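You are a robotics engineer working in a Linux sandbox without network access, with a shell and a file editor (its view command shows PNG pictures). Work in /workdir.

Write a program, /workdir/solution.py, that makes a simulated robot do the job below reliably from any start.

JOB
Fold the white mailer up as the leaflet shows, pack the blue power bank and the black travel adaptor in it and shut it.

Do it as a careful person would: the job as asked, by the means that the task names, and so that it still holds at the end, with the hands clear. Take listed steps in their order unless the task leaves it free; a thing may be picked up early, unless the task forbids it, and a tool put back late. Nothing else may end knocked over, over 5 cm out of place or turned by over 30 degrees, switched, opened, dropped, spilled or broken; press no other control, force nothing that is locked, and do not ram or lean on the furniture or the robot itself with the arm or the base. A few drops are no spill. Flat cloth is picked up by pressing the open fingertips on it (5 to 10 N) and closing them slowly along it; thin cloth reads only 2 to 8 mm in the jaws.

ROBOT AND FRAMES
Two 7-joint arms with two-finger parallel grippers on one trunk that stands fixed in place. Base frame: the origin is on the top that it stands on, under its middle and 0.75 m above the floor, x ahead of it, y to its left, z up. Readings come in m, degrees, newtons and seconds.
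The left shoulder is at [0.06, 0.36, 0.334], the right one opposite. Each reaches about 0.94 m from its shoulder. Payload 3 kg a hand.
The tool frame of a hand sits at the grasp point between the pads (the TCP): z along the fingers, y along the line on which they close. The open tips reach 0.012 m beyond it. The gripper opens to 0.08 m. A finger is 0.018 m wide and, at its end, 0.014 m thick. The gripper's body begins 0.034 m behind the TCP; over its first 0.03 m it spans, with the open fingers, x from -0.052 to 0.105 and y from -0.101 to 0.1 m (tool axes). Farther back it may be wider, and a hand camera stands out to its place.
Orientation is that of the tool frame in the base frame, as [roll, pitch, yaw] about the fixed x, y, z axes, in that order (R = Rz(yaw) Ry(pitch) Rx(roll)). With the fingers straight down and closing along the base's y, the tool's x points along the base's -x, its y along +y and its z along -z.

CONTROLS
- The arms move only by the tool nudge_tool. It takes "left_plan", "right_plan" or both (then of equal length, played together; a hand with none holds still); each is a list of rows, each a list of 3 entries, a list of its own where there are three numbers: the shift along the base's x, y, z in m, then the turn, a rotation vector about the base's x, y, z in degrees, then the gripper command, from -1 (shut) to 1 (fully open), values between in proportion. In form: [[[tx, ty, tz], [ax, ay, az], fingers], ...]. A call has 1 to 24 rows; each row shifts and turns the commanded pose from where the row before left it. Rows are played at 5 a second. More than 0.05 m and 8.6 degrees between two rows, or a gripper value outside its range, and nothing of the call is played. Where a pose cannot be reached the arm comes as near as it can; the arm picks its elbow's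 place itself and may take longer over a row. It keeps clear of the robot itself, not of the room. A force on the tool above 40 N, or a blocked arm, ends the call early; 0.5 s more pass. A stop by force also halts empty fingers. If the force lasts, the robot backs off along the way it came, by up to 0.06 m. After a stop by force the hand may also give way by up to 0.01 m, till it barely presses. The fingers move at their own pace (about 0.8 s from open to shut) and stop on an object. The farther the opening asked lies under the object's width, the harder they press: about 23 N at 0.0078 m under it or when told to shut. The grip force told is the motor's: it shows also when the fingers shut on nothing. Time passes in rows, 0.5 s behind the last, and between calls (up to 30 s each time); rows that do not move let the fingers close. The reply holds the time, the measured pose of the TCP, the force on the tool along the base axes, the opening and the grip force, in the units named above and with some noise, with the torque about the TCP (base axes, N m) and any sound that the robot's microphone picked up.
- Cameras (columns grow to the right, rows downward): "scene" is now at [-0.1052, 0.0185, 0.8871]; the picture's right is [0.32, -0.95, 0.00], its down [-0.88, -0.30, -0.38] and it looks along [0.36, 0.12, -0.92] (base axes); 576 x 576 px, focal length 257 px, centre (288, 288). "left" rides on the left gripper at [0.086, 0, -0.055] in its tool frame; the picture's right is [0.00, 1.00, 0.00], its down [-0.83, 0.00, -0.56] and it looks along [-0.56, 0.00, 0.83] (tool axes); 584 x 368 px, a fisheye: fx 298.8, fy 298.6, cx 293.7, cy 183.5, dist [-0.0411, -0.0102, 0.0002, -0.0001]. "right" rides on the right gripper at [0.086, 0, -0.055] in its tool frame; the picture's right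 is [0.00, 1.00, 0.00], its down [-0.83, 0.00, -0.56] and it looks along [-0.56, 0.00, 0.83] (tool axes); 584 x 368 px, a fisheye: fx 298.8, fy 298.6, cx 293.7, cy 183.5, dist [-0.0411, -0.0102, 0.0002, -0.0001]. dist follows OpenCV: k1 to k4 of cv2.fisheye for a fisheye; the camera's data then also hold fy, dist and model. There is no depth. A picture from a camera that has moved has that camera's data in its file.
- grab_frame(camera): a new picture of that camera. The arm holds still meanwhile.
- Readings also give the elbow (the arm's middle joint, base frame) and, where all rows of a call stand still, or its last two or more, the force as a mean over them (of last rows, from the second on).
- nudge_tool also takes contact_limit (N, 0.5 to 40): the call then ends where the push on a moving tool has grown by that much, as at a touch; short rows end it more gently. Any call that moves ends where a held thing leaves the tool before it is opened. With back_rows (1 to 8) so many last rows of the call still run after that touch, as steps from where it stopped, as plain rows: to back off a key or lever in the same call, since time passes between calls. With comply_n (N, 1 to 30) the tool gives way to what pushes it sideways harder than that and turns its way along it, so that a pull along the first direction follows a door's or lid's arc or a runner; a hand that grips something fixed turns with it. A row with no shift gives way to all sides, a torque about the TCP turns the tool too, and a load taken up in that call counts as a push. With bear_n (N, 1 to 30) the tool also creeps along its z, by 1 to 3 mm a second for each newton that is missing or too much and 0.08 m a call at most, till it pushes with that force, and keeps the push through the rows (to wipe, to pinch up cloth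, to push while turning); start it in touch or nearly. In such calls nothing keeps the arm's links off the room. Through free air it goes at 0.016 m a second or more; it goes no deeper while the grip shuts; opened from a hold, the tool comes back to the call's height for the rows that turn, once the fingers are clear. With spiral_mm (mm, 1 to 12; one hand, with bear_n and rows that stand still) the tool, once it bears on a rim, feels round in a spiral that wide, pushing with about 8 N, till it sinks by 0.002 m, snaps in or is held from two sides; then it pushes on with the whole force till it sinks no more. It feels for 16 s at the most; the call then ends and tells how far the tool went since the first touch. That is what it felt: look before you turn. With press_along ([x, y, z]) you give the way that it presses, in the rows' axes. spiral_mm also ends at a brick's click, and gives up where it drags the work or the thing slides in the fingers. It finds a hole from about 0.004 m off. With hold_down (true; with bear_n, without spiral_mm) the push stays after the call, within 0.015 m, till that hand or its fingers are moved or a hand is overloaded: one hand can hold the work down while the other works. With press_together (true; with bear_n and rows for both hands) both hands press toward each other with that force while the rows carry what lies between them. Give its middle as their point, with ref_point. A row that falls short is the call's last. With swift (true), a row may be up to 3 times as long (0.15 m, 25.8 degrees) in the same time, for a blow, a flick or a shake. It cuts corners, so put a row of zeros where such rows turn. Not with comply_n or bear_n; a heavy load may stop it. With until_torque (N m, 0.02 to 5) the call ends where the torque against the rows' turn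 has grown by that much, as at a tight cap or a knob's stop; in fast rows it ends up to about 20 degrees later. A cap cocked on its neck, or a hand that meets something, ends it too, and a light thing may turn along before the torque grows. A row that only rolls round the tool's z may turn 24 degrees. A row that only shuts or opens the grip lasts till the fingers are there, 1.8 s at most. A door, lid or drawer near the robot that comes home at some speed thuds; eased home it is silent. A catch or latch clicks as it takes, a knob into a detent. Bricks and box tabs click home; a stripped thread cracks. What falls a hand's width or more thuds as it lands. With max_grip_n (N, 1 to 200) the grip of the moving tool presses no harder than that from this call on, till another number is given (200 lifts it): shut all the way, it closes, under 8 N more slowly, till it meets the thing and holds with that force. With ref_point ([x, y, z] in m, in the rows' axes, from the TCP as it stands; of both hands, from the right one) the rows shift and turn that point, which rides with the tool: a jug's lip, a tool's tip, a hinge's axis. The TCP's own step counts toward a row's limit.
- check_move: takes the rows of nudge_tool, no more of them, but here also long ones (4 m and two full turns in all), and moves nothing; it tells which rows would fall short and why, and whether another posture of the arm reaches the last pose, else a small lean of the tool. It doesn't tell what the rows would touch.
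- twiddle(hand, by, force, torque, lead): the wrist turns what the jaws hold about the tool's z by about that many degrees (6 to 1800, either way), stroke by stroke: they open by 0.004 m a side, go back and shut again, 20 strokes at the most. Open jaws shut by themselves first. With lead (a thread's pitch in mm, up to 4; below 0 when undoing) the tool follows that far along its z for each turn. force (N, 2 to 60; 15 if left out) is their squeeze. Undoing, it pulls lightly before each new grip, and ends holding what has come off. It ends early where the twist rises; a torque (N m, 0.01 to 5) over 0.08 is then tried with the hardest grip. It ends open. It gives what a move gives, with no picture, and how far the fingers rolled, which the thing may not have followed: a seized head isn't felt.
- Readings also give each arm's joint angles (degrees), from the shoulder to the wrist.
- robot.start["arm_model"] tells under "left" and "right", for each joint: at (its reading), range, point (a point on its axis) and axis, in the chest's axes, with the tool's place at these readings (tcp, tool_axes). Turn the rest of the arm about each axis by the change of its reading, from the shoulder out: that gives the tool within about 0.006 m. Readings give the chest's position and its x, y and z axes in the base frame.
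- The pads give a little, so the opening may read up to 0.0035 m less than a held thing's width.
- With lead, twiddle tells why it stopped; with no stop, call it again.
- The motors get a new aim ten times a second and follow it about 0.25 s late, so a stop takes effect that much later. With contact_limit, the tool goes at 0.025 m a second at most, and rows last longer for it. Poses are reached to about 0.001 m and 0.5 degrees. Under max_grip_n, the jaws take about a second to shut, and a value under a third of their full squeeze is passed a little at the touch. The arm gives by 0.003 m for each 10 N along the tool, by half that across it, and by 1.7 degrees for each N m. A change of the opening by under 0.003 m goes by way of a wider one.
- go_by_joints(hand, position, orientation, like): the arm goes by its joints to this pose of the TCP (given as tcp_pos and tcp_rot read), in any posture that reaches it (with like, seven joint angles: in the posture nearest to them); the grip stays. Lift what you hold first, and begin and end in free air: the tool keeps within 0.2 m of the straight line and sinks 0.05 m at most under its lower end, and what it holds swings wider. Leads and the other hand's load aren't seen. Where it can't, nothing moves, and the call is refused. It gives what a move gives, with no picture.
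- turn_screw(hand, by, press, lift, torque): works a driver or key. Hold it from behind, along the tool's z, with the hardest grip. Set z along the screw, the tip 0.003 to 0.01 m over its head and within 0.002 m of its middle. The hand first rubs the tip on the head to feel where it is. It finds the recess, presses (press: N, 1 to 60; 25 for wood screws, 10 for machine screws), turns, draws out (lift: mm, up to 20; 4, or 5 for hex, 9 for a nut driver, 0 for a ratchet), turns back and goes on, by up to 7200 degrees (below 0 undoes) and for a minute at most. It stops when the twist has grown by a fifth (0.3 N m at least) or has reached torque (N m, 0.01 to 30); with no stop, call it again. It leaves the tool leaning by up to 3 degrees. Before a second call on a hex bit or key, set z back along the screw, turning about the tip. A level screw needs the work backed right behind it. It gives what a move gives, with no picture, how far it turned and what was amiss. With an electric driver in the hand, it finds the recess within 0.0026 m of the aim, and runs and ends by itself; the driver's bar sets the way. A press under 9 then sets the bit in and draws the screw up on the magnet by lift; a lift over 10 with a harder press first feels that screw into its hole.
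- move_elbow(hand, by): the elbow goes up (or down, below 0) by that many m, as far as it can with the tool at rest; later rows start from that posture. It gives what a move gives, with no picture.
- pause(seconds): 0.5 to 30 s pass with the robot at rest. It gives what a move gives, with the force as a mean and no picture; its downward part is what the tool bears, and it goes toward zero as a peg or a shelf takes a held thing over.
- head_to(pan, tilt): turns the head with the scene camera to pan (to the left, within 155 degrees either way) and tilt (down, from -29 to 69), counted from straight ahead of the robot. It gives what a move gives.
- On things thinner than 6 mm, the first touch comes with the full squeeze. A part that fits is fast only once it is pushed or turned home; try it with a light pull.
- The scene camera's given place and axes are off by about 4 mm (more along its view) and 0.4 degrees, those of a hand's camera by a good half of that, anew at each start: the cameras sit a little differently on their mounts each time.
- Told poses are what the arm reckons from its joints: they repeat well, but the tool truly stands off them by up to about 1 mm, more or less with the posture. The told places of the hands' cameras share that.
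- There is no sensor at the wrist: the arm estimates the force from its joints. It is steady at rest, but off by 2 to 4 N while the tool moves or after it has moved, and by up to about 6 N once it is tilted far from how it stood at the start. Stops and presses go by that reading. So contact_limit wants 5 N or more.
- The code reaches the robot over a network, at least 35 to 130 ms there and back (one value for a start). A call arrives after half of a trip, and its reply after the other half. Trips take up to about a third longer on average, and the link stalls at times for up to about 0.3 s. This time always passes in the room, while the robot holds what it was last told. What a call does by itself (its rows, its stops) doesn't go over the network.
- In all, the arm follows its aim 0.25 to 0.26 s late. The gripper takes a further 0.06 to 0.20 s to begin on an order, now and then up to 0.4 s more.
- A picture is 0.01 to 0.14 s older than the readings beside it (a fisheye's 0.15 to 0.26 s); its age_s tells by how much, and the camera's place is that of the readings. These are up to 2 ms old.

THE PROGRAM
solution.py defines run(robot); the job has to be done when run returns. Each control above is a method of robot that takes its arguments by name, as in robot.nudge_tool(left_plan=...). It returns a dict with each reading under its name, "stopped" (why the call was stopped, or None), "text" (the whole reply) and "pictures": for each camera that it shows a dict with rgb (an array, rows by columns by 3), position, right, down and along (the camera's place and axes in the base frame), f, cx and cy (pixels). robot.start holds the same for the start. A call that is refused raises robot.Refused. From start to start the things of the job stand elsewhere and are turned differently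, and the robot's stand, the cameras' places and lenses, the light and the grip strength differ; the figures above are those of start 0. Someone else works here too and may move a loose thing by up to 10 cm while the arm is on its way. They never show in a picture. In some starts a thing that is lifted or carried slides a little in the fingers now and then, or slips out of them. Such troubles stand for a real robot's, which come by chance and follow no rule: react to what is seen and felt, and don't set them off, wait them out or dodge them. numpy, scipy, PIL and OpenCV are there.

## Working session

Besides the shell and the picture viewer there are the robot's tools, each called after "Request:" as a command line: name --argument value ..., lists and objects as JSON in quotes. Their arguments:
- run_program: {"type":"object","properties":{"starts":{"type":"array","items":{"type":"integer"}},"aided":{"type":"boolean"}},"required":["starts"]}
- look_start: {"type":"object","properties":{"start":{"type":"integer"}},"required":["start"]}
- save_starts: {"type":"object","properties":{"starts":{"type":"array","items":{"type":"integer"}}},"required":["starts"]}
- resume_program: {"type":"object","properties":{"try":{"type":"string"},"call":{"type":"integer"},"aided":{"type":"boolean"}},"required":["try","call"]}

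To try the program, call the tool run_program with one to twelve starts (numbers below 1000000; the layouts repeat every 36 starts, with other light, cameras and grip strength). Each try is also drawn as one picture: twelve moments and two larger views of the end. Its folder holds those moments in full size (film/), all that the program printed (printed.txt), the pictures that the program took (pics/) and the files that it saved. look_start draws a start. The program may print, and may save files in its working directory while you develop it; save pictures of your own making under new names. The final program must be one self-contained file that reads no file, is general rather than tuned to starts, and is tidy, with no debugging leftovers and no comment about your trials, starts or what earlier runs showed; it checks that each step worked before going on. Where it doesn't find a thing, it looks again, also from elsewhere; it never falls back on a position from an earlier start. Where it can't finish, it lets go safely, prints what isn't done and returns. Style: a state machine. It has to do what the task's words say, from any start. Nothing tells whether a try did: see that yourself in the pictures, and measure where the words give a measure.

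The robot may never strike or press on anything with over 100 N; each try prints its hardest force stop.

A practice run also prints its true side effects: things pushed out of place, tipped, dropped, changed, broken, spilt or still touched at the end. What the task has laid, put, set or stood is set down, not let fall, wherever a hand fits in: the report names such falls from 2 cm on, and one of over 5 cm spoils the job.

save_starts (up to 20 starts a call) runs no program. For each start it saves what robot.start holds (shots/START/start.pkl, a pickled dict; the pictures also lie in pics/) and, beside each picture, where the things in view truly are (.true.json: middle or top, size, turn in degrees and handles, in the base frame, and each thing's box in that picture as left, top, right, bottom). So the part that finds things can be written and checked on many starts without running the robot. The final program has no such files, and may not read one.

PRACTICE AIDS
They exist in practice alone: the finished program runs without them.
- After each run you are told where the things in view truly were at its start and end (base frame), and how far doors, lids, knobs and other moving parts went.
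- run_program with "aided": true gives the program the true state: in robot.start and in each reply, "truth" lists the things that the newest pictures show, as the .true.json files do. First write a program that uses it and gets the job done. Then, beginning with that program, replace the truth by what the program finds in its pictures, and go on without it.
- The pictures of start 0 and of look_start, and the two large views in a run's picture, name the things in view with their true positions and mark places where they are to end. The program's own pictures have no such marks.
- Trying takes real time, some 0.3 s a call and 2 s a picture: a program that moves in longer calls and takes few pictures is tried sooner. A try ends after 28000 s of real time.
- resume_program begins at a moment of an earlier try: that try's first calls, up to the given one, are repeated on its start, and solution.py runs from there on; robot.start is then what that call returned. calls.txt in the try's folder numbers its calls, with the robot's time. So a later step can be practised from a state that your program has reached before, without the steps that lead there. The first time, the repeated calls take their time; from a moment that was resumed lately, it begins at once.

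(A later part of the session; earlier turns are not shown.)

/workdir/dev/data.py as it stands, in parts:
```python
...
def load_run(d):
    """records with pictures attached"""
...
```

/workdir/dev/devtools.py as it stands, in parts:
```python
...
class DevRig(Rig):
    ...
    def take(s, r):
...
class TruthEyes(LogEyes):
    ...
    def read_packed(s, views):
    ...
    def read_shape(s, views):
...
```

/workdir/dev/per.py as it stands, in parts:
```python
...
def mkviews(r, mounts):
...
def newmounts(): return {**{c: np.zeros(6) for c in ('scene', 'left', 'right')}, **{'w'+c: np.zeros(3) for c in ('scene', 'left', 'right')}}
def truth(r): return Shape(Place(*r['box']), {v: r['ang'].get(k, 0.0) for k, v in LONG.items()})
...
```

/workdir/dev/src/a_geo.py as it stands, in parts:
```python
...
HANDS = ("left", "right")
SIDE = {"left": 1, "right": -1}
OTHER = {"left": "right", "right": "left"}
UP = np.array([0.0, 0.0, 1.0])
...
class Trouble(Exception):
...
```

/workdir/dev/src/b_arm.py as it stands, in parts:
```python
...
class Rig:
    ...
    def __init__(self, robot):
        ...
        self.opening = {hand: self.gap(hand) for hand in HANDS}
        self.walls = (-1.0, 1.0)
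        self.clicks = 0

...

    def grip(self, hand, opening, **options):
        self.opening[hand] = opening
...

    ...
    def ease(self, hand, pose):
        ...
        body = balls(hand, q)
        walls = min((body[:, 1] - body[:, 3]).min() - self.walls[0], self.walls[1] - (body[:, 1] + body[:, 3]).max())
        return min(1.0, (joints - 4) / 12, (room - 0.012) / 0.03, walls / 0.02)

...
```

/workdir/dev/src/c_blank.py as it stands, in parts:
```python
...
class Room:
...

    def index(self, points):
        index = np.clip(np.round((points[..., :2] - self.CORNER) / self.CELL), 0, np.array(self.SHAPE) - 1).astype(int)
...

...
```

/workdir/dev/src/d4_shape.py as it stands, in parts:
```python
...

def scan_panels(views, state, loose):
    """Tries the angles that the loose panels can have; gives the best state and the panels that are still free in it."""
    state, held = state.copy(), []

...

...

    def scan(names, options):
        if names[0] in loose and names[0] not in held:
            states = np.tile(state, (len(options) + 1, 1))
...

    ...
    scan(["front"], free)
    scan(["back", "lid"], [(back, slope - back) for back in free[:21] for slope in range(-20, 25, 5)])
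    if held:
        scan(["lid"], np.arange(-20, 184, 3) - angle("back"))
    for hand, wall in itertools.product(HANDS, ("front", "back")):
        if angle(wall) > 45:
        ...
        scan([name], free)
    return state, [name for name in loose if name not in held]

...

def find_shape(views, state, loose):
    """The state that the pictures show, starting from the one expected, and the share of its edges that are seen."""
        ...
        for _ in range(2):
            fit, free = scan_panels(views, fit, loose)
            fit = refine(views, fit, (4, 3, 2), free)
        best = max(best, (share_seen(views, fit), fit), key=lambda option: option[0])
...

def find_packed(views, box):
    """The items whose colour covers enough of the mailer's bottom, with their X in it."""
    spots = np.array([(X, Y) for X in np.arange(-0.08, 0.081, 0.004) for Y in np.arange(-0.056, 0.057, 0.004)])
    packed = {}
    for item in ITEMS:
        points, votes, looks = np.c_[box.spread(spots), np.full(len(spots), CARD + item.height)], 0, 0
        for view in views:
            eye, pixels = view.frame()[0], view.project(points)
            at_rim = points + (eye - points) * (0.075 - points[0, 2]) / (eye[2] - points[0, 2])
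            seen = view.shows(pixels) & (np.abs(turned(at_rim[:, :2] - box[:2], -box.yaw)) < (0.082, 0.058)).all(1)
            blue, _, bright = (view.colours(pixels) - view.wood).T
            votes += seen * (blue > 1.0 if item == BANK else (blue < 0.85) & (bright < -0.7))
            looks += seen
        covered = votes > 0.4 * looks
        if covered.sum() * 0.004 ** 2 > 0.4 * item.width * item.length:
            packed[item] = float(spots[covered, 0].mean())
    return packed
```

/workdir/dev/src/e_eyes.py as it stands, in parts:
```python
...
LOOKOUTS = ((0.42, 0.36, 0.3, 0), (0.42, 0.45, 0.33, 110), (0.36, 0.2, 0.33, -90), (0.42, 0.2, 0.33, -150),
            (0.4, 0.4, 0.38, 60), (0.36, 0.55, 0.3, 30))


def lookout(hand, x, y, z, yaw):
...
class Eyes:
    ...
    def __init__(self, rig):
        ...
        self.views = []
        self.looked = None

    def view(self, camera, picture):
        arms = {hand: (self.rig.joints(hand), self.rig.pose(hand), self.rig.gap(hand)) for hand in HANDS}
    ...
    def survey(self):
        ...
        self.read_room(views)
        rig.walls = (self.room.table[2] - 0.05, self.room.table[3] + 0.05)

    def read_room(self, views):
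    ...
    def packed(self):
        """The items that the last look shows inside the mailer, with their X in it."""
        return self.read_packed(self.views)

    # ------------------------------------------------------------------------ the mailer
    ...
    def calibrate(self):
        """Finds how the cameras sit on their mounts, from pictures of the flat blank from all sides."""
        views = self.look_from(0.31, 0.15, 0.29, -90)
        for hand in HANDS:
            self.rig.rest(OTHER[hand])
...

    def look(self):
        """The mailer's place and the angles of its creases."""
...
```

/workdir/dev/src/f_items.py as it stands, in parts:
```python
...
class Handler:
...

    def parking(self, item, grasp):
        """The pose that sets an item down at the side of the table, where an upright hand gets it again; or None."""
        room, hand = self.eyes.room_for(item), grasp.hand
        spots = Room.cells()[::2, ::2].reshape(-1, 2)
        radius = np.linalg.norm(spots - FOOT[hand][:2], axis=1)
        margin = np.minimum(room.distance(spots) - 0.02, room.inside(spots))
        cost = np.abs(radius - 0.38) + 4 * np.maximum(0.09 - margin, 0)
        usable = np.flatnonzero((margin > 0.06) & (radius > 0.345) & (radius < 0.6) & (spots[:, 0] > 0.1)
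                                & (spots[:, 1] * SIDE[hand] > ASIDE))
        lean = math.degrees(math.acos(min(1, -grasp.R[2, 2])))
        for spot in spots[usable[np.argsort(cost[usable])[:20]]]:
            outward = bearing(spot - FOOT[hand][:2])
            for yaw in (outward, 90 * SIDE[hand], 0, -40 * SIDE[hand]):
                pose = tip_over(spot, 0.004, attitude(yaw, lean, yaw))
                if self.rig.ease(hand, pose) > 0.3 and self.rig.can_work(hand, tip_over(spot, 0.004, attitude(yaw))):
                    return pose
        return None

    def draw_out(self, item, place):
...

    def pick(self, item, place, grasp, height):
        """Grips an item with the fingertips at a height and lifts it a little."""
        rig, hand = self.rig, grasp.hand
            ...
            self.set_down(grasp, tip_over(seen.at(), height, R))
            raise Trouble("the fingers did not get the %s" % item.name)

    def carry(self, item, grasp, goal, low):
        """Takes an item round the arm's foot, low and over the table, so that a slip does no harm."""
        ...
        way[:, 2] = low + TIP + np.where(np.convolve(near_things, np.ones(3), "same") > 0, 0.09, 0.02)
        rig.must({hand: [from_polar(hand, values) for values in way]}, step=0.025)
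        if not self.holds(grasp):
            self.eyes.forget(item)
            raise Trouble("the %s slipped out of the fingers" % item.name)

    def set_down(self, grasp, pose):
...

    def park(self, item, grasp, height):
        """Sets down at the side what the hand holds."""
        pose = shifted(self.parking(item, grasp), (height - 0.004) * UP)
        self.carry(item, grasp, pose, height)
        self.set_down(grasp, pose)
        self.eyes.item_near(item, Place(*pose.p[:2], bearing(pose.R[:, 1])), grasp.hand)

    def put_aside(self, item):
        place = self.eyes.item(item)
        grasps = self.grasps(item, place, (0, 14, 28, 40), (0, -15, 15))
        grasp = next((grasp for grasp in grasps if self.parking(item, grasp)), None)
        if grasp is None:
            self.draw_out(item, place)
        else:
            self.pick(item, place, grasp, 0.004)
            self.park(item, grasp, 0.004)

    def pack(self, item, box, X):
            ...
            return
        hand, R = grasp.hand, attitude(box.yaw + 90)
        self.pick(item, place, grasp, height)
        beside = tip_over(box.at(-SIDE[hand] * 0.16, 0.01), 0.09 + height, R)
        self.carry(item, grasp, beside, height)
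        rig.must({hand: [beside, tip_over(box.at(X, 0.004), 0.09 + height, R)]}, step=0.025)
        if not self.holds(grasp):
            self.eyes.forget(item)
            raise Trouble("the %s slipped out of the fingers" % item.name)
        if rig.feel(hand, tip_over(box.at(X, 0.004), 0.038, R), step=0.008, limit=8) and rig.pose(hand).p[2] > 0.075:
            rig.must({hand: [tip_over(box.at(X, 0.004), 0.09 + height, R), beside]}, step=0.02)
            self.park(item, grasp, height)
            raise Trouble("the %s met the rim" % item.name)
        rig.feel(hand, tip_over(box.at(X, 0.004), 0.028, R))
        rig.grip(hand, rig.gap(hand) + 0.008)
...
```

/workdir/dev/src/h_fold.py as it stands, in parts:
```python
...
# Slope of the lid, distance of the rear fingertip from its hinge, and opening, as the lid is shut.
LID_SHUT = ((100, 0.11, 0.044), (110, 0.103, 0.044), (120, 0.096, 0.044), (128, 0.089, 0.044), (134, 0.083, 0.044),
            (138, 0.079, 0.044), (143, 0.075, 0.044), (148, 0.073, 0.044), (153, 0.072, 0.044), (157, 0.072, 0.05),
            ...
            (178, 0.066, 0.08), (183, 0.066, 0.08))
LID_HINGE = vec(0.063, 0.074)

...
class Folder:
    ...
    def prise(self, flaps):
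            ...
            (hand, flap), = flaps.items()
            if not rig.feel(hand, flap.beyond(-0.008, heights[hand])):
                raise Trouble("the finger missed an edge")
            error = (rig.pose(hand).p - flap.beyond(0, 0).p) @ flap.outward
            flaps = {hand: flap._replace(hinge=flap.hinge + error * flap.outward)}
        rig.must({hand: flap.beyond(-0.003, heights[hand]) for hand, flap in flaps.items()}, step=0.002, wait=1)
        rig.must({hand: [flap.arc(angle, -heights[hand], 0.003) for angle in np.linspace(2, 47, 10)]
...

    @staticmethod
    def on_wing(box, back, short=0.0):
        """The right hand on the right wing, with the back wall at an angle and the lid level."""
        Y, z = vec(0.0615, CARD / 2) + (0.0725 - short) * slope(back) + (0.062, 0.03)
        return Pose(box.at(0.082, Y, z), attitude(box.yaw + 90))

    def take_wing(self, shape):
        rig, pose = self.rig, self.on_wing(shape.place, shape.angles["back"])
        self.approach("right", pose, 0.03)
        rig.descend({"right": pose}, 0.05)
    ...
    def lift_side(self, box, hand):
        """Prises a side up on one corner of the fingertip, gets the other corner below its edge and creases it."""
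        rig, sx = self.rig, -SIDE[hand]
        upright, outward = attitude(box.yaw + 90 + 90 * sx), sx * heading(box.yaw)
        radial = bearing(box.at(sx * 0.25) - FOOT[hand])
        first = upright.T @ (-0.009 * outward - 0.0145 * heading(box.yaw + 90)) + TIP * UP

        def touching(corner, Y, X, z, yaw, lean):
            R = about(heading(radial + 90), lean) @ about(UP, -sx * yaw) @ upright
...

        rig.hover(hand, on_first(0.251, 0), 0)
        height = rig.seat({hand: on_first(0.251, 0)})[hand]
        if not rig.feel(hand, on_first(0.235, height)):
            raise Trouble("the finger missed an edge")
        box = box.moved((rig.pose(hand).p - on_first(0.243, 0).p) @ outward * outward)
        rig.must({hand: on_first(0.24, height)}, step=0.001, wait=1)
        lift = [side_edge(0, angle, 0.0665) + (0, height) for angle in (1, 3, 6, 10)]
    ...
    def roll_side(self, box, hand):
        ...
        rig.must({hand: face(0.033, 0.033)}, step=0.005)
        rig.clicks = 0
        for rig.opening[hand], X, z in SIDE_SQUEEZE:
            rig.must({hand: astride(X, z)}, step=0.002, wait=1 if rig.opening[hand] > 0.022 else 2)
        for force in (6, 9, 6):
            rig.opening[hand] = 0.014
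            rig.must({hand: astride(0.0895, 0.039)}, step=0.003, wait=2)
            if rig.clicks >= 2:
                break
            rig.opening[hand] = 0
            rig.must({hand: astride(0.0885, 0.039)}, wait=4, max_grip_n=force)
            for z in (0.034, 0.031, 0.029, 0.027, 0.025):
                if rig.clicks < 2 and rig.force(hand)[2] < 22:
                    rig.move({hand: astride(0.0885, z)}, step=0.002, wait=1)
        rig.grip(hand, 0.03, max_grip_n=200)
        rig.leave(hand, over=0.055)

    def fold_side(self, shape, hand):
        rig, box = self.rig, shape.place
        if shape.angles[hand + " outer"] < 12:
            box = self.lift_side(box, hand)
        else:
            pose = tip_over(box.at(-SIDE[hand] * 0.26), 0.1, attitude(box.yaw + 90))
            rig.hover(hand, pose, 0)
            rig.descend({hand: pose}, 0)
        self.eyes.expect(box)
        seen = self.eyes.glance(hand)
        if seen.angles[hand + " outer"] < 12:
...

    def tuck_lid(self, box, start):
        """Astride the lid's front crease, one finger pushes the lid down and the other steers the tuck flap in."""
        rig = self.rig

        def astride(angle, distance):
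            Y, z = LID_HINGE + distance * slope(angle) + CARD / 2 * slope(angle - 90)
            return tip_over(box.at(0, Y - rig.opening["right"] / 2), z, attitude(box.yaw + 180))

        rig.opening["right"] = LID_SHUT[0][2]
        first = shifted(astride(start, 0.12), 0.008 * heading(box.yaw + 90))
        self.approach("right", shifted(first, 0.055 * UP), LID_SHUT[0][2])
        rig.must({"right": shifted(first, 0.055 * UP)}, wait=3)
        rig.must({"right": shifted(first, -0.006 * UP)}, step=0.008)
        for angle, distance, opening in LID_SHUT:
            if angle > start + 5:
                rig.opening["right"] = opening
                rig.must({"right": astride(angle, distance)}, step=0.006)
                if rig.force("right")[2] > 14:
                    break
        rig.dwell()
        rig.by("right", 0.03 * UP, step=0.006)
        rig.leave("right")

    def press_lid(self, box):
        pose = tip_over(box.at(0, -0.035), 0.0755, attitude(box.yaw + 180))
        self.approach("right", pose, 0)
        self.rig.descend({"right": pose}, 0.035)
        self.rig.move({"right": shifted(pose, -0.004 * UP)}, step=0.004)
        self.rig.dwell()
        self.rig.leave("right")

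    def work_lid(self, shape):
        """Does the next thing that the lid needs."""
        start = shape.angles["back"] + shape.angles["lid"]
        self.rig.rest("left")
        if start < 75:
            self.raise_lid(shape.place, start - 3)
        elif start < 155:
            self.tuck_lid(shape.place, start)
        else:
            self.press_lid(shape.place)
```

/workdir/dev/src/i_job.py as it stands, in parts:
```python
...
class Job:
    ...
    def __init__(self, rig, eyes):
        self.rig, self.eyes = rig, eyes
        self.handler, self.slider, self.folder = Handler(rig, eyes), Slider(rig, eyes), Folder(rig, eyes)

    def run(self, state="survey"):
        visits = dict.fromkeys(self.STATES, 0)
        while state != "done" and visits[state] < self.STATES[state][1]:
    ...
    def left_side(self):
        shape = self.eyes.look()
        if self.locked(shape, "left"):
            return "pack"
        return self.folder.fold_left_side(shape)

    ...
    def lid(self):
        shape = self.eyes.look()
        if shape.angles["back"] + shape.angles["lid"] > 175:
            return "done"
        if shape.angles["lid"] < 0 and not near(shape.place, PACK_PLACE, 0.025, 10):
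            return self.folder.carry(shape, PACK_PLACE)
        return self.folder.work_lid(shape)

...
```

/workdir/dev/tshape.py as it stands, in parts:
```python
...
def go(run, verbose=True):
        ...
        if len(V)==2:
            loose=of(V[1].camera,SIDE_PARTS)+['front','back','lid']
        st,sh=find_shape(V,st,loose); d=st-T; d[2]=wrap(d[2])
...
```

View /workdir/tmp/pk.png

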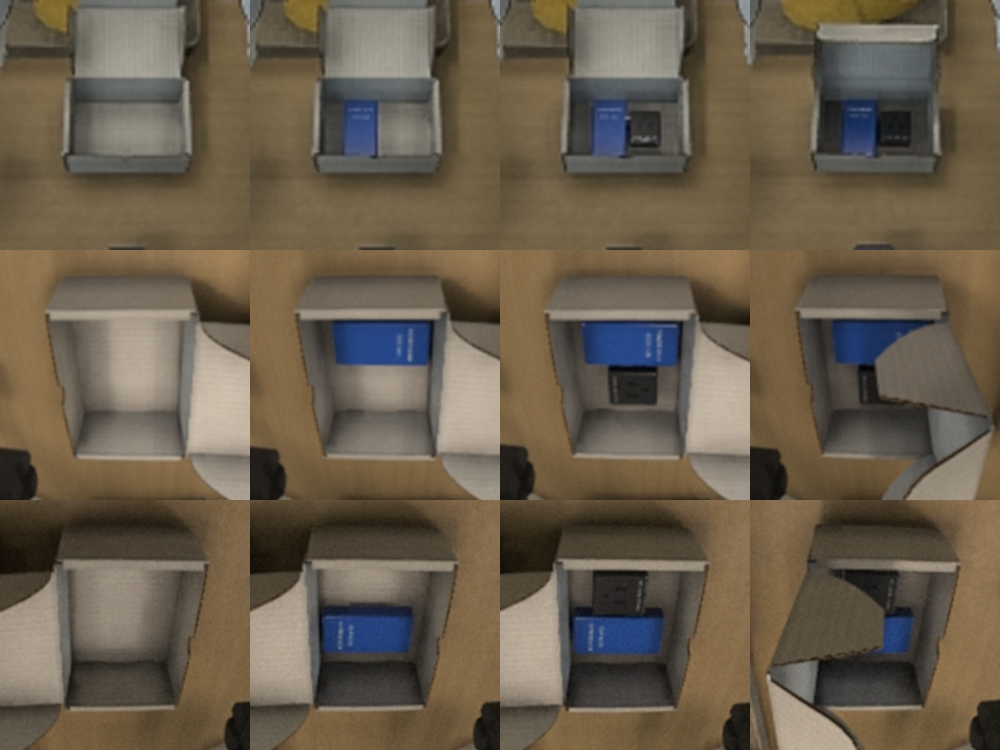

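```bash
cd /workdir; python3 - <<'EOF'
s=open('dev/src/d4_shape.py').read()
s=s[:s.index('def find_packed')]+'''def find_packed(views, box):
    """The items that show inside the open mailer, with their X in it: one by its blue, one as a dark square."""
    X, Y = np.meshgrid(np.arange(-20, 21) * 0.004, np.arange(-18, 19) * 0.004, indexing="ij")
    points, colours, weights = box.at(X[..., None], Y[..., None], 0.027), 0, 0
    for view in views:
        eye, pixels = view.frame()[0], view.project(points)
        at_rim = points + (eye - points) * 0.048 / (eye[2] - 0.027)
        weight = view.shows(pixels) * (np.abs((at_rim - box.at()) @ heading(box.yaw)) < 0.082) + 0.001
        colours, weights = colours + weight[..., None] * (view.colours(pixels) - view.wood), weights + weight
    blue, _, bright = np.moveaxis(colours / weights[..., None], -1, 0)
    strips = cv2.blur(bright, (3, 9))
    contrast = np.minimum(np.roll(strips, 9, 1), np.roll(strips, -9, 1)) - cv2.blur(bright, (11, 11))
    contrast *= (cv2.blur(blue, (11, 11)) < 0.85) & (np.abs(X) < 0.062) & (np.abs(Y) < 0.037)
    packed = {}
    if (blue > 1).sum() * 0.004 ** 2 > 0.4 * BANK.width * BANK.length:
        packed[BANK] = float(X[blue > 1].mean())
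    if contrast.max() > 0.25:
        packed[ADAPTOR] = float(X.flat[contrast.argmax()])
    return packed
'''
s=s.replace('''def scan_panels(views, state, loose):
    """Tries the angles that the loose panels can have; gives the best state and the panels that are still free in it."""''','''def scan_panels(views, state, sought):
    """Tries the angles that some panels can have; gives the best state and the panels that others hold fast in it."""''')
s=s.replace("if names[0] in loose and names[0] not in held","if names[0] in sought and names[0] not in held")
s=s.replace("return state, [name for name in loose if name not in held]","return state, held")
s=s.replace("def find_shape(views, state, loose):","def find_shape(views, state, sought):")
s=s.replace('''            fit, free = scan_panels(views, fit, loose)
            fit = refine(views, fit, (4, 3, 2), free)''','''            fit, held = scan_panels(views, fit, sought)
            fit = refine(views, fit, (4, 3, 2), [name for name in NAMES[1:] if name not in held])''')
s=s.replace('''    scan(["back", "lid"], [(back, slope - back) for back in free[:21] for slope in range(-20, 25, 5)])
    if held:
        scan(["lid"], np.arange(-20, 184, 3) - angle("back"))
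''','''    scan(["back", "lid"], [(back, slope - back) for back in free[:21] for slope in range(-20, 25, 5)])
    scan(["lid"], np.arange(-20, 184 if held else 30, 3) - angle("back"))
''')
open('dev/src/d4_shape.py','w').write(s)
s=open('dev/tshape.py').read()
s=s.replace("loose=of(V[1].camera,SIDE_PARTS)+['front','back','lid']","loose=of(V[1].camera,SIDE_PARTS); st[[ENTRY['front'],ENTRY['back']]]=87")
open('dev/tshape.py','w').write(s)
EOF
sed -i 's/    if contrast.max() > 0.25:/    DBG.append(contrast.max())\n&/' dev/src/d4_shape.py; sed -i '1a DBG=[]' dev/tshape.py; echo "print(np.round(DBG,2))" >> dev/tshape.py; python3 dev/tshape.py 068_start3 | sed -n '10,29p;$p' | cut -c1-150; sed -i '/DBG/d' dev/src/d4_shape.py dev/tshape.py
```

```text
437 right_e 3 0.92/0.92 0.2,0.5,-0.1  1.3s
463 right_s 2 0.95/0.94 0.3,0.3,0.3 T+5 lfe-4 rt-4 ri+4 0.2s
475 right_s 3 0.93/0.93 -0.0,0.6,-0.1 rt+6 1.2s
501 right_s 2 0.88/0.88 -0.8,-2.2,0.3 T+6 lfe-4 0.2s
533 right_s 3 0.91/0.92 -2.2,0.7,-0.3  0.6s
560 left_si 2 0.89/0.87 0.2,2.1,-0.4  0.2s
593 left_si 3 0.93/0.93 0.7,0.5,0.1  0.5s
616 pack 3 0.93/0.93 0.8,0.6,0.1  0.3s
      {} {'blue': [-0.72, -0.103], 'blac': [0.401, 0.253]}
639 pack 3 0.93/0.93 0.9,0.6,0.1  0.3s
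      {} {'blue': [-0.684, -0.039], 'blac': [0.401, 0.253]}
678 pack 3 0.93/0.92 1.0,0.8,-0.0  0.4s
      {'blue': -0.027} {'blue': [-0.026, 0.004], 'blac': [0.401, 0.252]}
693 pack 3 0.93/0.93 1.0,0.7,0.1  0.3s
      {'blue': -0.026} {'blue': [-0.026, 0.004], 'blac': [0.401, 0.252]}
724 pack 3 0.93/0.92 1.1,0.8,0.0  0.3s
      {'blue': -0.025, 'blac': 0.032} {'blue': [-0.026, 0.005], 'blac': [0.03, 0.006]}
740 lid 3 0.87/0.87 0.9,0.6,0.1  0.2s
      {'blue': -0.029, 'blac': 0.032} {'blue': [-0.026, 0.004], 'blac': [0.03, 0.007]}
773 lid 3 0.89/0.88 -0.1,1.0,-0.0 lw-4 rw+4 0.3s
[0.19 0.19 0.18 0.17 0.39 0.45 0.15 0.15 0.52 0.72 0.72 0.87 0.04]
```

```bash
cd /workdir; python3 - <<'EOF'
s=open('dev/src/d4_shape.py').read()
s=s.replace('''    strips = cv2.blur(bright, (3, 9))
    contrast = np.minimum(np.roll(strips, 9, 1), np.roll(strips, -9, 1)) - cv2.blur(bright, (11, 11))
    contrast *= (cv2.blur(blue, (11, 11)) < 0.85) & (np.abs(X) < 0.062) & (np.abs(Y) < 0.037)
''','''    strips, square = cv2.blur(bright, (3, 9)), cv2.blur(bright, (11, 11))
    contrast = np.minimum(np.roll(strips, 9, 1), np.roll(strips, -9, 1)) - square
    contrast *= (square < -0.3) & (cv2.blur(blue, (11, 11)) < 0.85) & (np.abs(X) < 0.062) & (np.abs(Y) < 0.037)
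''').replace("contrast.max() > 0.25","contrast.max() > 0.2")
open('dev/src/d4_shape.py','w').write(s)
EOF
cat > dev/tconf.py <<'EOF'
exec(open('/workdir/dev/per.py').read())
import sys
for run in sys.argv[1:]:
    R=load_run('runs/'+run); M=newmounts(); rng=np.random.default_rng(0)
    for r in R:
        if 'mounts' in r: M=r['mounts']
        if r['kind']!='confirm': continue
        V=mkviews(r,M); T=as_state(truth(r)); o=[]
        for d in (0,0.01,0.03,0.08):
            st=T.copy(); st[:2]+=d*slope(rng.uniform(0,360))+rng.normal(0,0.0007,2); st[3:]+=rng.normal(0,1.5,len(st)-3)*(np.abs(st[3:])>5)
            f0,d0=support(V,st[None],EVERY_RIM,3)
            near_=refine(V,st,(5,3,2)); fit=refine(V,search_place(V,st,0.1,5),(5,3,2)); f,du=support(V,np.array([near_,fit]),EVERY_RIM)
            o.append('%3.0f/%3.0f %2.0fmm;%3.0f/%3.0f %2.0fmm'%(f[0],du[0],1000*np.linalg.norm((near_-st)[:2]),f[1],du[1],1000*np.linalg.norm((fit-st)[:2])))
        print(r['n'],r['state'][:7],' | '.join(o))
EOF
time python3 dev/tconf.py 068_start3
```

```text
232 tuck 113/114  1mm;113/114  1mm | 113/114 11mm;113/114 11mm |  21/117  9mm;113/114 31mm |   8/122  5mm;113/114 81mm
272 wings  66/ 66  1mm; 66/ 66  1mm |  47/ 73  6mm; 67/ 67  9mm |  14/ 79  3mm; 67/ 67 29mm |  18/ 83  7mm; 67/ 67 80mm
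296 back  72/ 78  1mm; 72/ 78  1mm |  37/ 69  3mm; 64/ 67 10mm |  26/ 78  1mm; 75/ 78 29mm |  20/116  2mm; 65/ 67 80mm
324 front 114/122  1mm;114/122  1mm |  74/137  4mm;133/138 10mm |  22/120  7mm;107/121 31mm |  18/125  5mm;127/132 80mm
355 left_ea 153/167  1mm;153/167  1mm | 106/164  4mm;155/161 10mm |  48/175  3mm;154/167 29mm |  27/159  3mm;154/161 79mm
389 right_e  97/108  2mm; 97/108  2mm |  95/104  5mm; 97/104  7mm |  16/103  3mm; 94/107 29mm |  18/140  3mm; 96/105 79mm
407 right_e 160/194  1mm;160/194  1mm | 131/188  8mm;167/189 12mm |  23/190  3mm;179/192 29mm |  24/134  4mm;175/190 83mm
441 right_s 151/171  1mm;151/171  1mm | 161/170  7mm;165/171  9mm |  30/162  1mm;165/172 31mm |  16/166  9mm;158/171 82mm
479 right_s 166/174  2mm;166/174  2mm | 139/171  8mm;165/172 11mm |  47/172  1mm;164/174 31mm |  27/120  4mm;167/172 80mm
537 left_si 119/138  1mm;119/138  1mm |  95/164  5mm;122/141 10mm |  52/147  2mm;140/169 30mm |  16/ 93  4mm;125/152 79mm
728 lid  41/ 52  1mm; 41/ 52  1mm |  53/ 53  5mm; 53/ 53  6mm |  16/ 60  2mm; 52/ 53 29mm |  11/ 62  1mm; 44/ 51 77mm
744 lid  73/ 76  1mm; 73/ 76  1mm |  15/ 69  2mm; 74/ 78  9mm |  17/ 69  8mm; 73/ 78 31mm |  11/109  1mm; 54/ 74 87mm
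777 lid  68/ 72  1mm; 68/ 72  1mm |  20/ 74  4mm; 66/ 69 12mm |   9/ 65  5mm; 65/ 72 29mm |  28/123  4mm; 44/ 66 82mm
805 lid  47/ 73  2mm; 56/ 71  6mm |   8/ 68  2mm; 64/ 70 11mm |  20/ 99  4mm; 63/ 69 32mm |  16/ 92  2mm; 64/ 80 83mm
833 lid  64/ 69  2mm; 64/ 69  2mm |  78/ 96  2mm; 70/ 96  6mm |  10/ 61  3mm; 60/ 78 32mm |   5/ 44  2mm; 66/ 75 83mm
861 lid  42/ 72  2mm; 64/ 96  9mm |  31/ 72  3mm; 70/ 75  9mm |  24/103  5mm; 60/ 67 31mm |  16/129  1mm; 64/ 69 79mm
889 lid  54/ 75  2mm; 51/ 67  7mm |  57/ 96  2mm; 69/ 80 12mm |  12/ 58  9mm; 64/ 70 30mm |  16/ 65  2mm; 69/ 78 77mm
917 lid  71/ 91  2mm; 75/ 88  1mm |  38/ 94  1mm; 66/ 71 11mm |  21/ 60  2mm; 70/ 73 31mm |  19/ 72  1mm; 54/100 80mm
real	0m4.004s
user	0m4.090s
sys	0m0.100s
```

```bash
cd /workdir; python3 - <<'EOF'
def edit(path, *pairs):
    s=open(path).read()
    for a,b in pairs:
        assert s.count(a)==1, (path, a[:60], s.count(a))
        s=s.replace(a,b)
    open(path,'w').write(s)

edit('dev/src/d4_shape.py', ('''def find_packed(''','''def still_there(views, state):
    """False if the mailer's edges are missing where they should be, or show much better somewhere else."""
    here, best = (refine(views, start, (5, 3, 2)) for start in (state, search_place(views, state, 0.1, 5)))
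    found, due = support(views, np.array([here, best]), EVERY_RIM)
    better = np.linalg.norm((best - state)[:2]) > 0.011 and np.diff(found - 0.4 * due)[0] > -3
    return not better and found[0] > 0.35 * due[0] - 6


def find_packed('''))

s=open('dev/src/e_eyes.py').read()
s=s[:s.index('    def look(self):')]+'''    def read_shape(self, views, sought):
        state, share = find_shape(views, as_state(self.shape), [name for name in sought if name not in self.fast])
        if share > 0.6:
            self.shape = as_shape(state)
        return share > 0.6

    def look(self):
        """The mailer's place and the angles of its creases."""
        if self.looked is not self.rig.reading:
            middle = float(np.clip(self.shape.place.y, -0.1, 0.1))
            for where in MAILER_LOOKOUTS:
                self.views = self.look_from(*where, middle)
                if self.read_shape(self.views, NAMES[1:]):
                    break
            else:
                raise Trouble("the mailer is not to be made out")
            self.looked = self.rig.reading
        return self.shape

    def look_at_lid(self):
        """The lid's slope, with one more picture from low behind the mailer, where a gap shows best."""
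        box = self.look().place
        self.rig.rest("right")
        pose = tip_over(box.at(-0.02, 0.1), 0.11, attitude(box.yaw - 90, 38, box.yaw + 90))
        self.rig.hover("left", pose, OPEN)
        self.rig.must({"left": pose})
        self.read_shape(self.views + self.shoot("left"), ["lid"])
        self.rig.leave("left")
        return self.shape.angles["back"] + self.shape.angles["lid"]

    def glance(self, hand):
        """The mailer's shape while the other hand holds its front and back walls up and this one works on its side."""
        self.shape = self.shape._replace(angles={**self.shape.angles, "front": 87, "back": 87})
        if not self.read_shape(self.shoot("scene", hand), of(hand, SIDE_PARTS)):
            raise Trouble("the mailer is not to be made out")
        return self.shape

    def confirm(self, hand):
        if not self.still_there(self.shoot(hand)):
            raise Trouble("the mailer lies elsewhere now")

    def still_there(self, views):
        return still_there(views, as_state(self.shape))
'''
open('dev/src/e_eyes.py','w').write(s)
edit('dev/src/e_eyes.py',
 ("        return self.read_packed(self.views)\n","        return find_packed(self.views, self.shape.place)\n"),
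 ("        self.looked = None\n","        self.looked = None\n        self.fast = []\n"),
 ("(0.4, 0.4, 0.38, 60), (0.36, 0.55, 0.3, 30))\n","(0.4, 0.4, 0.38, 60), (0.36, 0.55, 0.3, 30))\nMAILER_LOOKOUTS = ((0.31, 0.15, 0.29, -90), (0.38, 0.2, 0.34, -120), (0.3, 0.16, 0.36, -60))\n"),
 ("views = self.look_from(0.31, 0.15, 0.29, -90)\n        for hand","views = self.look_from(*MAILER_LOOKOUTS[0])\n        for hand"),
 ("        rig.walls = (self.room.table[2] - 0.05, self.room.table[3] + 0.05)\n","        rig.walls = self.room.walls()\n"))
edit('dev/src/c_blank.py', ('''    def index(self, points):''','''    def walls(self):
        """The lowest and the highest x and y that the arms may take up: a wall may stand at the table's far edges."""
        x0, x1, y0, y1 = self.table
        return vec(-1, min(y0, -0.55)), vec(max(x1, 0.72) - 0.005, y1)

    def index(self, points):'''))
edit('dev/src/b_arm.py',
 ("self.walls = (-1.0, 1.0)","self.walls = (vec(-1, -1), vec(1, 1))"),
 ("walls = min((body[:, 1] - body[:, 3]).min() - self.walls[0], self.walls[1] - (body[:, 1] + body[:, 3]).max())",
  "walls = (np.minimum(body[:, :2] - self.walls[0], self.walls[1] - body[:, :2]) - body[:, 3:]).min()"),
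 ('''    def grip(self, hand''','''    def find_edge(self, hand, touching, outward):
        """Feels for an edge that the hand should meet at a pose; gives how much farther out it is."""
        for _ in range(3):
            if not self.feel(hand, shifted(touching, -0.008 * outward)):
                raise Trouble("the finger missed an edge")
            error = (self.pose(hand).p - touching.p) @ outward
            if error < 0.0025:
                break
        return error * outward

    def grip(self, hand'''))

edit('dev/src/h_fold.py',
 ('''            if not rig.feel(hand, flap.beyond(-0.008, heights[hand])):
                raise Trouble("the finger missed an edge")
            error = (rig.pose(hand).p - flap.beyond(0, 0).p) @ flap.outward
            flaps = {hand: flap._replace(hinge=flap.hinge + error * flap.outward)}
''','''            error = rig.find_edge(hand, flap.beyond(0, heights[hand]), flap.outward)
            flaps = {hand: flap._replace(hinge=flap.hinge + error)}
'''),
 ('''        rig.hover(hand, on_first(0.251, 0), 0)
        height = rig.seat({hand: on_first(0.251, 0)})[hand]
        if not rig.feel(hand, on_first(0.235, height)):
            raise Trouble("the finger missed an edge")
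        box = box.moved((rig.pose(hand).p - on_first(0.243, 0).p) @ outward * outward)
''','''        rig.hover(hand, on_first(0.251, 0), 0)
        box = self.eyes.glance(hand).place
        height = rig.seat({hand: on_first(0.251, 0)})[hand]
        box = box.moved(rig.find_edge(hand, on_first(0.243, height), outward))
'''),
 ('''        rig, sx = self.rig, -SIDE[hand]
        upright, outward = attitude(box.yaw + 90 + 90 * sx), sx * heading(box.yaw)
''','''        rig, sx = self.rig, -SIDE[hand]
        rig.hover(hand, tip_over(box.at(sx * 0.26), 0, attitude(box.yaw + 90 + 90 * sx)), 0)
        self.eyes.expect(box)
        box = self.eyes.glance(hand).place
        upright, outward = attitude(box.yaw + 90 + 90 * sx), sx * heading(box.yaw)
'''),
 ('''        rig.hover(hand, on_first(0.251, 0), 0)
        box = self.eyes.glance(hand).place
''',''),
 ('''        rig.clicks = 0
        for rig.opening[hand], X, z in SIDE_SQUEEZE:
            rig.must({hand: astride(X, z)}, step=0.002, wait=1 if rig.opening[hand] > 0.022 else 2)
''','''        rig.clicks = 0
        for rig.opening[hand], X, z in SIDE_SQUEEZE:
            rig.must({hand: astride(X, z)}, step=0.002, wait=1 if rig.opening[hand] > 0.022 else 2)
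        self.squeeze_home(box, hand)

    def squeeze_home(self, box, hand):
        """With the fingers astride a side: squeezes it and pushes it down till both tabs have clicked."""
        rig = self.rig

        def astride(X, z):
            return tip_over(box.at(-SIDE[hand] * X, 0.004), z, attitude(box.yaw + 90))

'''),
 ('''        rig.leave(hand, over=0.055)

    def fold_side''','''        rig.leave(hand, over=0.055)

    def squeeze_again(self, shape, hand):
        """For a side that stands, though its tabs were not heard."""
        pose = tip_over(shape.place.at(-SIDE[hand] * 0.0835, 0.004), 0.039, attitude(shape.place.yaw + 90))
        self.rig.rest(OTHER[hand])
        self.approach(hand, pose, 0.045)
        self.rig.descend({hand: pose}, 0.045)
        self.rig.must({hand: pose}, step=0.008)
        self.squeeze_home(shape.place, hand)

    def fold_side'''),
)
s=open('dev/src/h_fold.py').read()
a=s.index('LID_SHUT = ('); b=s.index('LID_HINGE =')
s=s[:a]+'''LID_SHUT = ((100, 0.11, 0.044), (110, 0.103, 0.044), (120, 0.095, 0.048), (128, 0.085, 0.052), (134, 0.077, 0.052),
            (139, 0.07, 0.052), (143, 0.066, 0.052), (148, 0.065, 0.052), (154, 0.065, 0.052), (157, 0.065, 0.058),
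            (159, 0.065, 0.066), (161, 0.065, 0.073), (164, 0.066, 0.08), (172, 0.066, 0.08), (178, 0.066, 0.08),
            (183, 0.066, 0.08))
'''+s[b:]
a=s.index('    def tuck_lid'); b=s.index('    def press_lid')
s=s[:a]+'''    def tuck_lid(self, box, start):
        """Astride the lid's front crease, one right finger pushes the lid down and the other steers the tuck flap in.

        Meanwhile the left fingers stand behind the back wall, or the flap would push the mailer away.
        """
        rig = self.rig

        def astride(angle, distance):
            Y, z = LID_HINGE + distance * slope(angle) + CARD / 2 * slope(angle - 90)
            return tip_over(box.at(0, Y - rig.opening["right"] / 2), z, attitude(box.yaw + 180))

        def behind(X, gap, height):
            return tip_over(box.at(X, 0.07 + gap), 0.058 + height, attitude(box.yaw - 90, 38, box.yaw + 90))

        def follow(low, high):
            for angle, distance, opening in LID_SHUT:
                if low < angle <= high:
                    rig.opening["right"] = opening
                    rig.must({"right": astride(max(angle, start + 3), distance)}, step=0.006)
                    if rig.force("right")[2] > 18 and angle < 175:
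                        raise Trouble("the lid met something")

        rig.opening["right"] = LID_SHUT[0][2]
        first = shifted(astride(start, 0.12), 0.008 * heading(box.yaw + 90))
        rig.hover("left", behind(-0.19, 0.035, 0.05), 0.05)
        rig.must({"left": behind(-0.19, 0.035, 0.05)})
        self.approach("right", shifted(first, 0.055 * UP), LID_SHUT[0][2])
        rig.must({"right": shifted(first, 0.055 * UP)}, wait=3)
        rig.must({"right": shifted(first, -0.006 * UP)}, step=0.008)
        follow(0, 128 if start < 115 else 100)
        try:
            rig.must({"left": [behind(-0.08, 0.035, 0.035), behind(0, 0.03, 0.02), behind(0, 0.015, 0)]}, step=0.02)
            rig.must({"left": behind(0, 0, 0)}, step=0.004)
            follow(128 if start < 115 else 100, 157)
        finally:
            rig.move({"left": [behind(0, 0.03, 0.005), behind(-0.08, 0.05, 0.035), behind(-0.19, 0.05, 0.05)]}, step=0.02)
        follow(157, 190)
        rig.dwell()
        rig.by("right", 0.03 * UP, step=0.006)
        rig.leave(*HANDS)

'''+s[b:]
open('dev/src/h_fold.py','w').write(s)

edit('dev/src/i_job.py',
 ('''    @staticmethod
    def locked(shape, hand):
        return shape.angles[hand + " outer"] > 80 and shape.angles[hand + " top"] + shape.angles[hand + " inner"] > 165

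    def right_side(self):
        shape = self.eyes.look()
        if self.locked(shape, "right"):
            return "left_side"
''','''    def check_lock(self, shape, hand, following):
        """A side that stands is locked if both its tabs were heard, or if it still stands after a second squeeze."""
        if self.rig.clicks < 2 and hand not in self.squeezed_twice:
            self.squeezed_twice.append(hand)
            return self.folder.squeeze_again(shape, hand)
        self.eyes.fast += of(hand, LOCKED)
        return following

    def right_side(self):
        shape = self.eyes.look()
        if shape.angles["right outer"] > 80:
            return self.check_lock(shape, "right", "left_side")
'''),
 ('''        if self.locked(shape, "left"):
            return "pack"
''','''        if shape.angles["left outer"] > 80:
            return self.check_lock(shape, "left", "pack")
'''),
 ("Folder(rig, eyes)\n\n","Folder(rig, eyes)\n        self.squeezed_twice = []\n\n"),
 ('''        if shape.angles["back"] + shape.angles["lid"] > 175:
            return "done"
        if shape.angles["lid"] < 0 and''','''        if shape.angles["back"] + shape.angles["lid"] > 152 and self.eyes.look_at_lid() > 175:
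            return "done"
        if shape.angles["back"] + shape.angles["lid"] < 75 and'''),
 ("self.folder.work_lid(shape)","self.folder.work_lid(self.eyes.shape)"))

edit('dev/src/f_items.py',
 ('''    def parking(self, item, grasp):
        """The pose that sets an item down at the side of the table, where an upright hand gets it again; or None."""
        room, hand = self.eyes.room_for(item), grasp.hand
''','''    def parking(self, item, grasp):
        """The pose that sets an item down at the side of the table, where an upright hand gets it again; or None."""
        rig, room, hand = self.rig, self.eyes.room_for(item), grasp.hand
        start = polar(hand, tip_over(self.eyes.places[item].at(), 0.03, grasp.R))

        def wrist_is_free(pose):
            wrist = balls(hand, posture(hand, pose))[WRIST_BALLS]
            return ((room.distance(wrist) > wrist[:, 3]) | (wrist[:, 2] - wrist[:, 3] > 0.28)).all()

        def way_is_free(pose):
            return all(rig.ease(hand, from_polar(hand, values)) > -0.3 for values in np.linspace(start, polar(hand, pose), 5)[1:-1])

'''),
 ('''        for spot in spots[usable[np.argsort(cost[usable])[:20]]]:
            outward = bearing(spot - FOOT[hand][:2])
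            for yaw in (outward, 90 * SIDE[hand], 0, -40 * SIDE[hand]):
                pose = tip_over(spot, 0.004, attitude(yaw, lean, yaw))
                if self.rig.ease(hand, pose) > 0.3 and self.rig.can_work(hand, tip_over(spot, 0.004, attitude(yaw))):
                    return pose
        return None
''','''        cramped = None
        for spot in spots[usable[np.argsort(cost[usable])[:20]]]:
            for yaw in (bearing(spot - FOOT[hand][:2]), 90 * SIDE[hand], 0, -40 * SIDE[hand]):
                pose = tip_over(spot, 0.004, attitude(yaw, lean, yaw))
                if rig.ease(hand, pose) > 0.3 and rig.can_work(hand, tip_over(spot, 0.004, attitude(yaw))) and way_is_free(pose):
                    if wrist_is_free(pose):
                        return pose
                    cramped = cramped or pose
        return cramped
'''),
 ('''        """Grips an item with the fingertips at a height and lifts it a little."""''','''        """Grips an item with the fingertips at a height and lifts it a little; gives the pose of the grip."""'''),
 ('''            raise Trouble("the fingers did not get the %s" % item.name)
''','''            raise Trouble("the fingers did not get the %s" % item.name)
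        return tip_over(seen.at(), height, R)
'''),
 ('''    def park(self, item, grasp, height):
        """Sets down at the side what the hand holds."""
        pose = shifted(self.parking(item, grasp), (height - 0.004) * UP)
        self.carry(item, grasp, pose, height)
        self.set_down(grasp, pose)
        self.eyes.item_near(item, Place(*pose.p[:2], bearing(pose.R[:, 1])), grasp.hand)

''','''    def take(self, item, place, grasp, height, onward):
        """Picks an item up and goes on with it; if that fails, what the fingers still hold is put back."""
        origin = self.pick(item, place, grasp, height)
        try:
            onward()
        except Trouble:
            if self.holds(grasp):
                self.carry(item, grasp, origin, height)
                self.set_down(grasp, origin)
            raise

'''),
 ('''        grasps = self.grasps(item, place, (0, 14, 28, 40), (0, -15, 15))
        grasp = next((grasp for grasp in grasps if self.parking(item, grasp)), None)
        if grasp is None:
            self.draw_out(item, place)
        else:
            self.pick(item, place, grasp, 0.004)
            self.park(item, grasp, 0.004)
''','''        for grasp in self.grasps(item, place, (0, 14, 28, 40), (0, -15, 15)):
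            goal = self.parking(item, grasp)
            if goal:
                self.take(item, place, grasp, 0.004, lambda: self.carry(item, grasp, goal, 0.004))
                self.set_down(grasp, goal)
                self.eyes.item_near(item, Place(*goal.p[:2], bearing(goal.R[:, 1])), grasp.hand)
                return
        self.draw_out(item, place)
'''),
 ('''        hand, R = grasp.hand, attitude(box.yaw + 90)
        self.pick(item, place, grasp, height)
        beside = tip_over(box.at(-SIDE[hand] * 0.16, 0.01), 0.09 + height, R)
        self.carry(item, grasp, beside, height)
        rig.must({hand: [beside, tip_over(box.at(X, 0.004), 0.09 + height, R)]}, step=0.025)
        if not self.holds(grasp):
            self.eyes.forget(item)
            raise Trouble("the %s slipped out of the fingers" % item.name)
        if rig.feel(hand, tip_over(box.at(X, 0.004), 0.038, R), step=0.008, limit=8) and rig.pose(hand).p[2] > 0.075:
            rig.must({hand: [tip_over(box.at(X, 0.004), 0.09 + height, R), beside]}, step=0.02)
            self.park(item, grasp, height)
            raise Trouble("the %s met the rim" % item.name)
''','''        hand, R = grasp.hand, attitude(box.yaw + 90)
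        beside, over = (tip_over(point, 0.09 + height, R) for point in (box.at(-SIDE[hand] * 0.16, 0.01), box.at(X, 0.004)))

        def put_in():
            self.carry(item, grasp, beside, height)
            rig.must({hand: [beside, over]}, step=0.025)
            self.check_grip(item, grasp)
            if rig.feel(hand, tip_over(box.at(X, 0.004), 0.038, R), step=0.008, limit=8) and rig.pose(hand).p[2] > 0.075:
                rig.must({hand: [over, beside]}, step=0.02)
                raise Trouble("the %s met the rim" % item.name)

        self.take(item, place, grasp, height, put_in)
'''),
 ('''        rig.must({hand: [from_polar(hand, values) for values in way]}, step=0.025)
        if not self.holds(grasp):
            self.eyes.forget(item)
            raise Trouble("the %s slipped out of the fingers" % item.name)
''','''        rig.must({hand: [from_polar(hand, values) for values in way]}, step=0.025)
        self.check_grip(item, grasp)
'''),
 ('''    def pick(self''','''    def check_grip(self, item, grasp):
        if not self.holds(grasp):
            self.eyes.forget(item)
            raise Trouble("the %s slipped out of the fingers" % item.name)

    def pick(self'''))
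EOF
cat dev/tlay.py; cat dev/mock.py | head -60
```

```text
exec(open('/workdir/dev/per.py').read())
import sys
class Rb:
    class Refused(Exception): pass
ims=[]
for st in range(36):
    rb=Rb(); rb.start=pickle.load(open('/workdir/shots/%d/start.pkl'%st,'rb')); rig=Rig(rb); eyes=Eyes(rig)
    T={}
    for f in glob.glob(f'/workdir/shots/{st}/pics/*.true.json'):
        d=json.load(open(f)); d=d['things'] if isinstance(d,dict) else d
        for t in d: T[t['name']]=t
    V=[eyes.view(c,p) for c,p in rb.start['pictures'].items()]
    w=wood_colour([v for v in V if v.camera=='scene'])
    import builtins
    wc=wood_colour; wood_colour=lambda views: w
    b=T['white mailer']; bp=Place(*b['centre'][:2],b['yaw']); miss=[]
    def fake(): eyes.shape=Shape(bp,FLAT); miss.append('BLANK')
    eyes.blank=fake
    eyes.read_room(V); wood_colour=wc
    rig.walls=(eyes.room.table[2]-0.05,eyes.room.table[3]+0.05)
    o=['%d'%st]+miss
    if not miss and not near(eyes.shape.place,bp,0.01,2): o.append('BADBLANK')
    for it in ITEMS:
        t=T[it.name]; p=Place(*t['centre'][:2],t['yaw'])
        if it in eyes.places and np.linalg.norm(eyes.places[it].at()-p.at())>0.015: o.append('BAD'+it.name[:5])
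        eyes.places[it]=p
    h=Handler(rig,eyes)
    for it in ITEMS:
        p=eyes.places[it]; up=next(h.grasps(it,p),None); s='| %s %.2f,%.2f'%(it.name[:3],p.x,p.y)
        if in_the_way(it,p) or up is None:
            g=next((g for g in h.grasps(it,p,(0,14,28,40),(0,-15,15)) if h.parking(it,g)),None)
            if g:
                pk=h.parking(it,g); np_=Place(*(pk.p+pk.R[:,2]*TIP)[:2],bearing(pk.R[:,1])); eyes.places[it]=np_
                s+=' %s l%.0f ->%.2f,%.2f %s'%(g.hand[0],math.degrees(math.acos(min(1,-g.R[2,2]))),np_.x,np_.y,'' if next(h.grasps(it,np_),None) else 'NOREGRASP')
            else:
                class Got(Exception): pass
                def hv(hand,pose,*a): raise Got(hand+str(polar(hand,pose)[3:].round())+rep(hand,pose))
                rig.rest=lambda *a: None; rig.hover=hv
                try: h.draw_out(it,p)
                except Got as e: s+=' DRAW %s'%e+(' (nopark)' if next(h.grasps(it,p,(0,14,28,40),(0,-15,15)),None) else '')
                except Trouble: s+=' NONE'
        else: s+=' ok '+up.hand[0]
        o.append(s)
    print(*o,flush=True)
import os, pickle, sys
os.makedirs('/workdir/tmp/mock', exist_ok=True); os.chdir('/workdir/tmp/mock')
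exec(open('/workdir/solution.py').read())
class Mock:
    class Refused(Exception): pass
    def __init__(s):
        s.P = {h: rest_pose(h) for h in HANDS}; s.g = {h: 0.08 for h in HANDS}; s.t = 0; s.hold = 0.003; s.worst = {}; s.start = s.reply(); s.start['pictures'] = {}; s.tag = ''
    def reply(s, stopped=None):
        r = dict(time_s=s.t, stopped=stopped, text='', pictures={})
        for h in HANDS:
            q = posture(h, s.P[h])
            if q is None: print('   UNREACHABLE', s.tag, h, s.P[h].p); q = REST_POSTURE[h]
            r[h + '_tcp_pos'] = s.P[h].p.tolist(); r[h + '_tcp_rot'] = Rotation.from_matrix(s.P[h].R).as_euler('xyz', degrees=True).tolist()
            r[h + '_joint angles'] = q.tolist(); r[h + '_contact_force'] = [0, 0, 0]; r[h + '_finger_gap'] = s.g[h]; r[h + '_grip_force'] = 0
        if hasattr(s, 'tag'):
            for h in HANDS:
                c = clearance(h, vec(*r[h + '_joint angles']), vec(*r[OTHER[h] + '_joint angles'])); s.worst[s.tag] = min(s.worst.get(s.tag, 1), round(c, 3))
        return r
    def nudge_tool(s, left_plan=None, right_plan=None, **o):
        for h, plan in (('left', left_plan), ('right', right_plan)):
            for sh, tu, f in plan or []:
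                assert np.linalg.norm(sh) <= 0.05 and np.linalg.norm(tu) <= 8.6 and len(plan) <= 24
                s.P[h] = Pose(s.P[h].p + sh, about(np.array(tu), 1) @ s.P[h].R); s.g[h] = max((f + 1) * 0.04, s.hold)
        s.t += 0.2 * len(left_plan or right_plan) + 0.6
        return s.reply('stopped in row 1' if o.get('contact_limit') == 5 else None)
    def go_by_joints(s, hand, position, orientation, like):
        s.P[hand] = Pose(vec(*position), Rotation.from_euler('xyz', orientation, degrees=True).as_matrix()); s.t += 2.3; return s.reply()
    def pause(s, seconds): s.t += seconds; return s.reply()
    def head_to(s, **k): return s.reply()
class E:
    def __init__(s, rig):
        s.rig = rig; s.real = Eyes(rig); s.real.shoot = lambda *a: []
        s.room = Room((-0.45, 0.37, -0.68, 0.88), np.zeros(Room.SHAPE, bool))
    def confirm(s, h): pass
    def expect(s, p): s.p = p
    def glance(s, h): return Shape(s.p, {h + ' outer': 22})
    def room_for(s, *a, **k): return s.room
    def item(s, it): return s.at
    def item_near(s, it, p, h): return p
    def forget(s, it): pass
m = Mock(); rig = Rig(m); e = E(rig); F = Folder(rig, e); H = Handler(rig, e); S = Slider(rig, e); rig.walls = (-0.73, 0.93)
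A = {v: 0.0 for v in LONG.values()}
def go(tag, f, *a):
    t = m.t; m.tag = tag
    try: f(*a)
    except Trouble as x: print('   trouble', tag, x)
    m.tag = tag + '/look'; e.real.look_from(0.31, 0.15, 0.29, -90); print(tag, 't=%.0f' % (m.t - t), m.worst.get(tag), m.worst[tag + '/look'])
go('push', S.slide, Place(0.23, 0.23, 122), FLAT_PLACE); go('drag', S.drag, Place(0.1, 0.33, -90), vec(0, -0.2))
go('tuck', F.crease_tuck, Shape(FLAT_PLACE, A)); go('drag2', S.drag, FLAT_PLACE, WING_PLACE.at() - FLAT_PLACE.at())
go('wings', F.crease_wings, Shape(WING_PLACE, A), ['left', 'right'])
for h in HANDS: go('wing' + h, F.crease_wings, Shape(WING_PLACE, {**A, h + ' wing': 70}), [h])
go('back', F.crease_back, Shape(WING_PLACE, A)); A.update(back=68, lid=-75)
go('carryw', F.carry, Shape(SIDE_PLACE['left'], A), SIDE_PLACE['left'])
go('front', F.crease_front, Shape(SIDE_PLACE['left'], A)); A.update(front=79)
for h in HANDS: go('ears' + h, F.turn_ears, Shape(SIDE_PLACE[h], A), h, ['front', 'back'])
go('carry', F.carry, Shape(SIDE_PLACE['left'], A), SIDE_PLACE['right'])
go('rside', F.fold_right_side, Shape(SIDE_PLACE['right'], A)); go('lside', F.fold_left_side, Shape(SIDE_PLACE['right'], A))
for a in (-79, -3, 75): go('lid%d' % a, F.work_lid, Shape(PACK_PLACE, {**A, 'back': 87, 'lid': a}))
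m.hold = 0.053
for at in (Place(0.15, -0.18, -51), Place(0.18, 0.55, 74), Place(0.03, 0.7, 41), Place(0.28, -0.6, 10), Place(0.08, -0.15, -96)):
```

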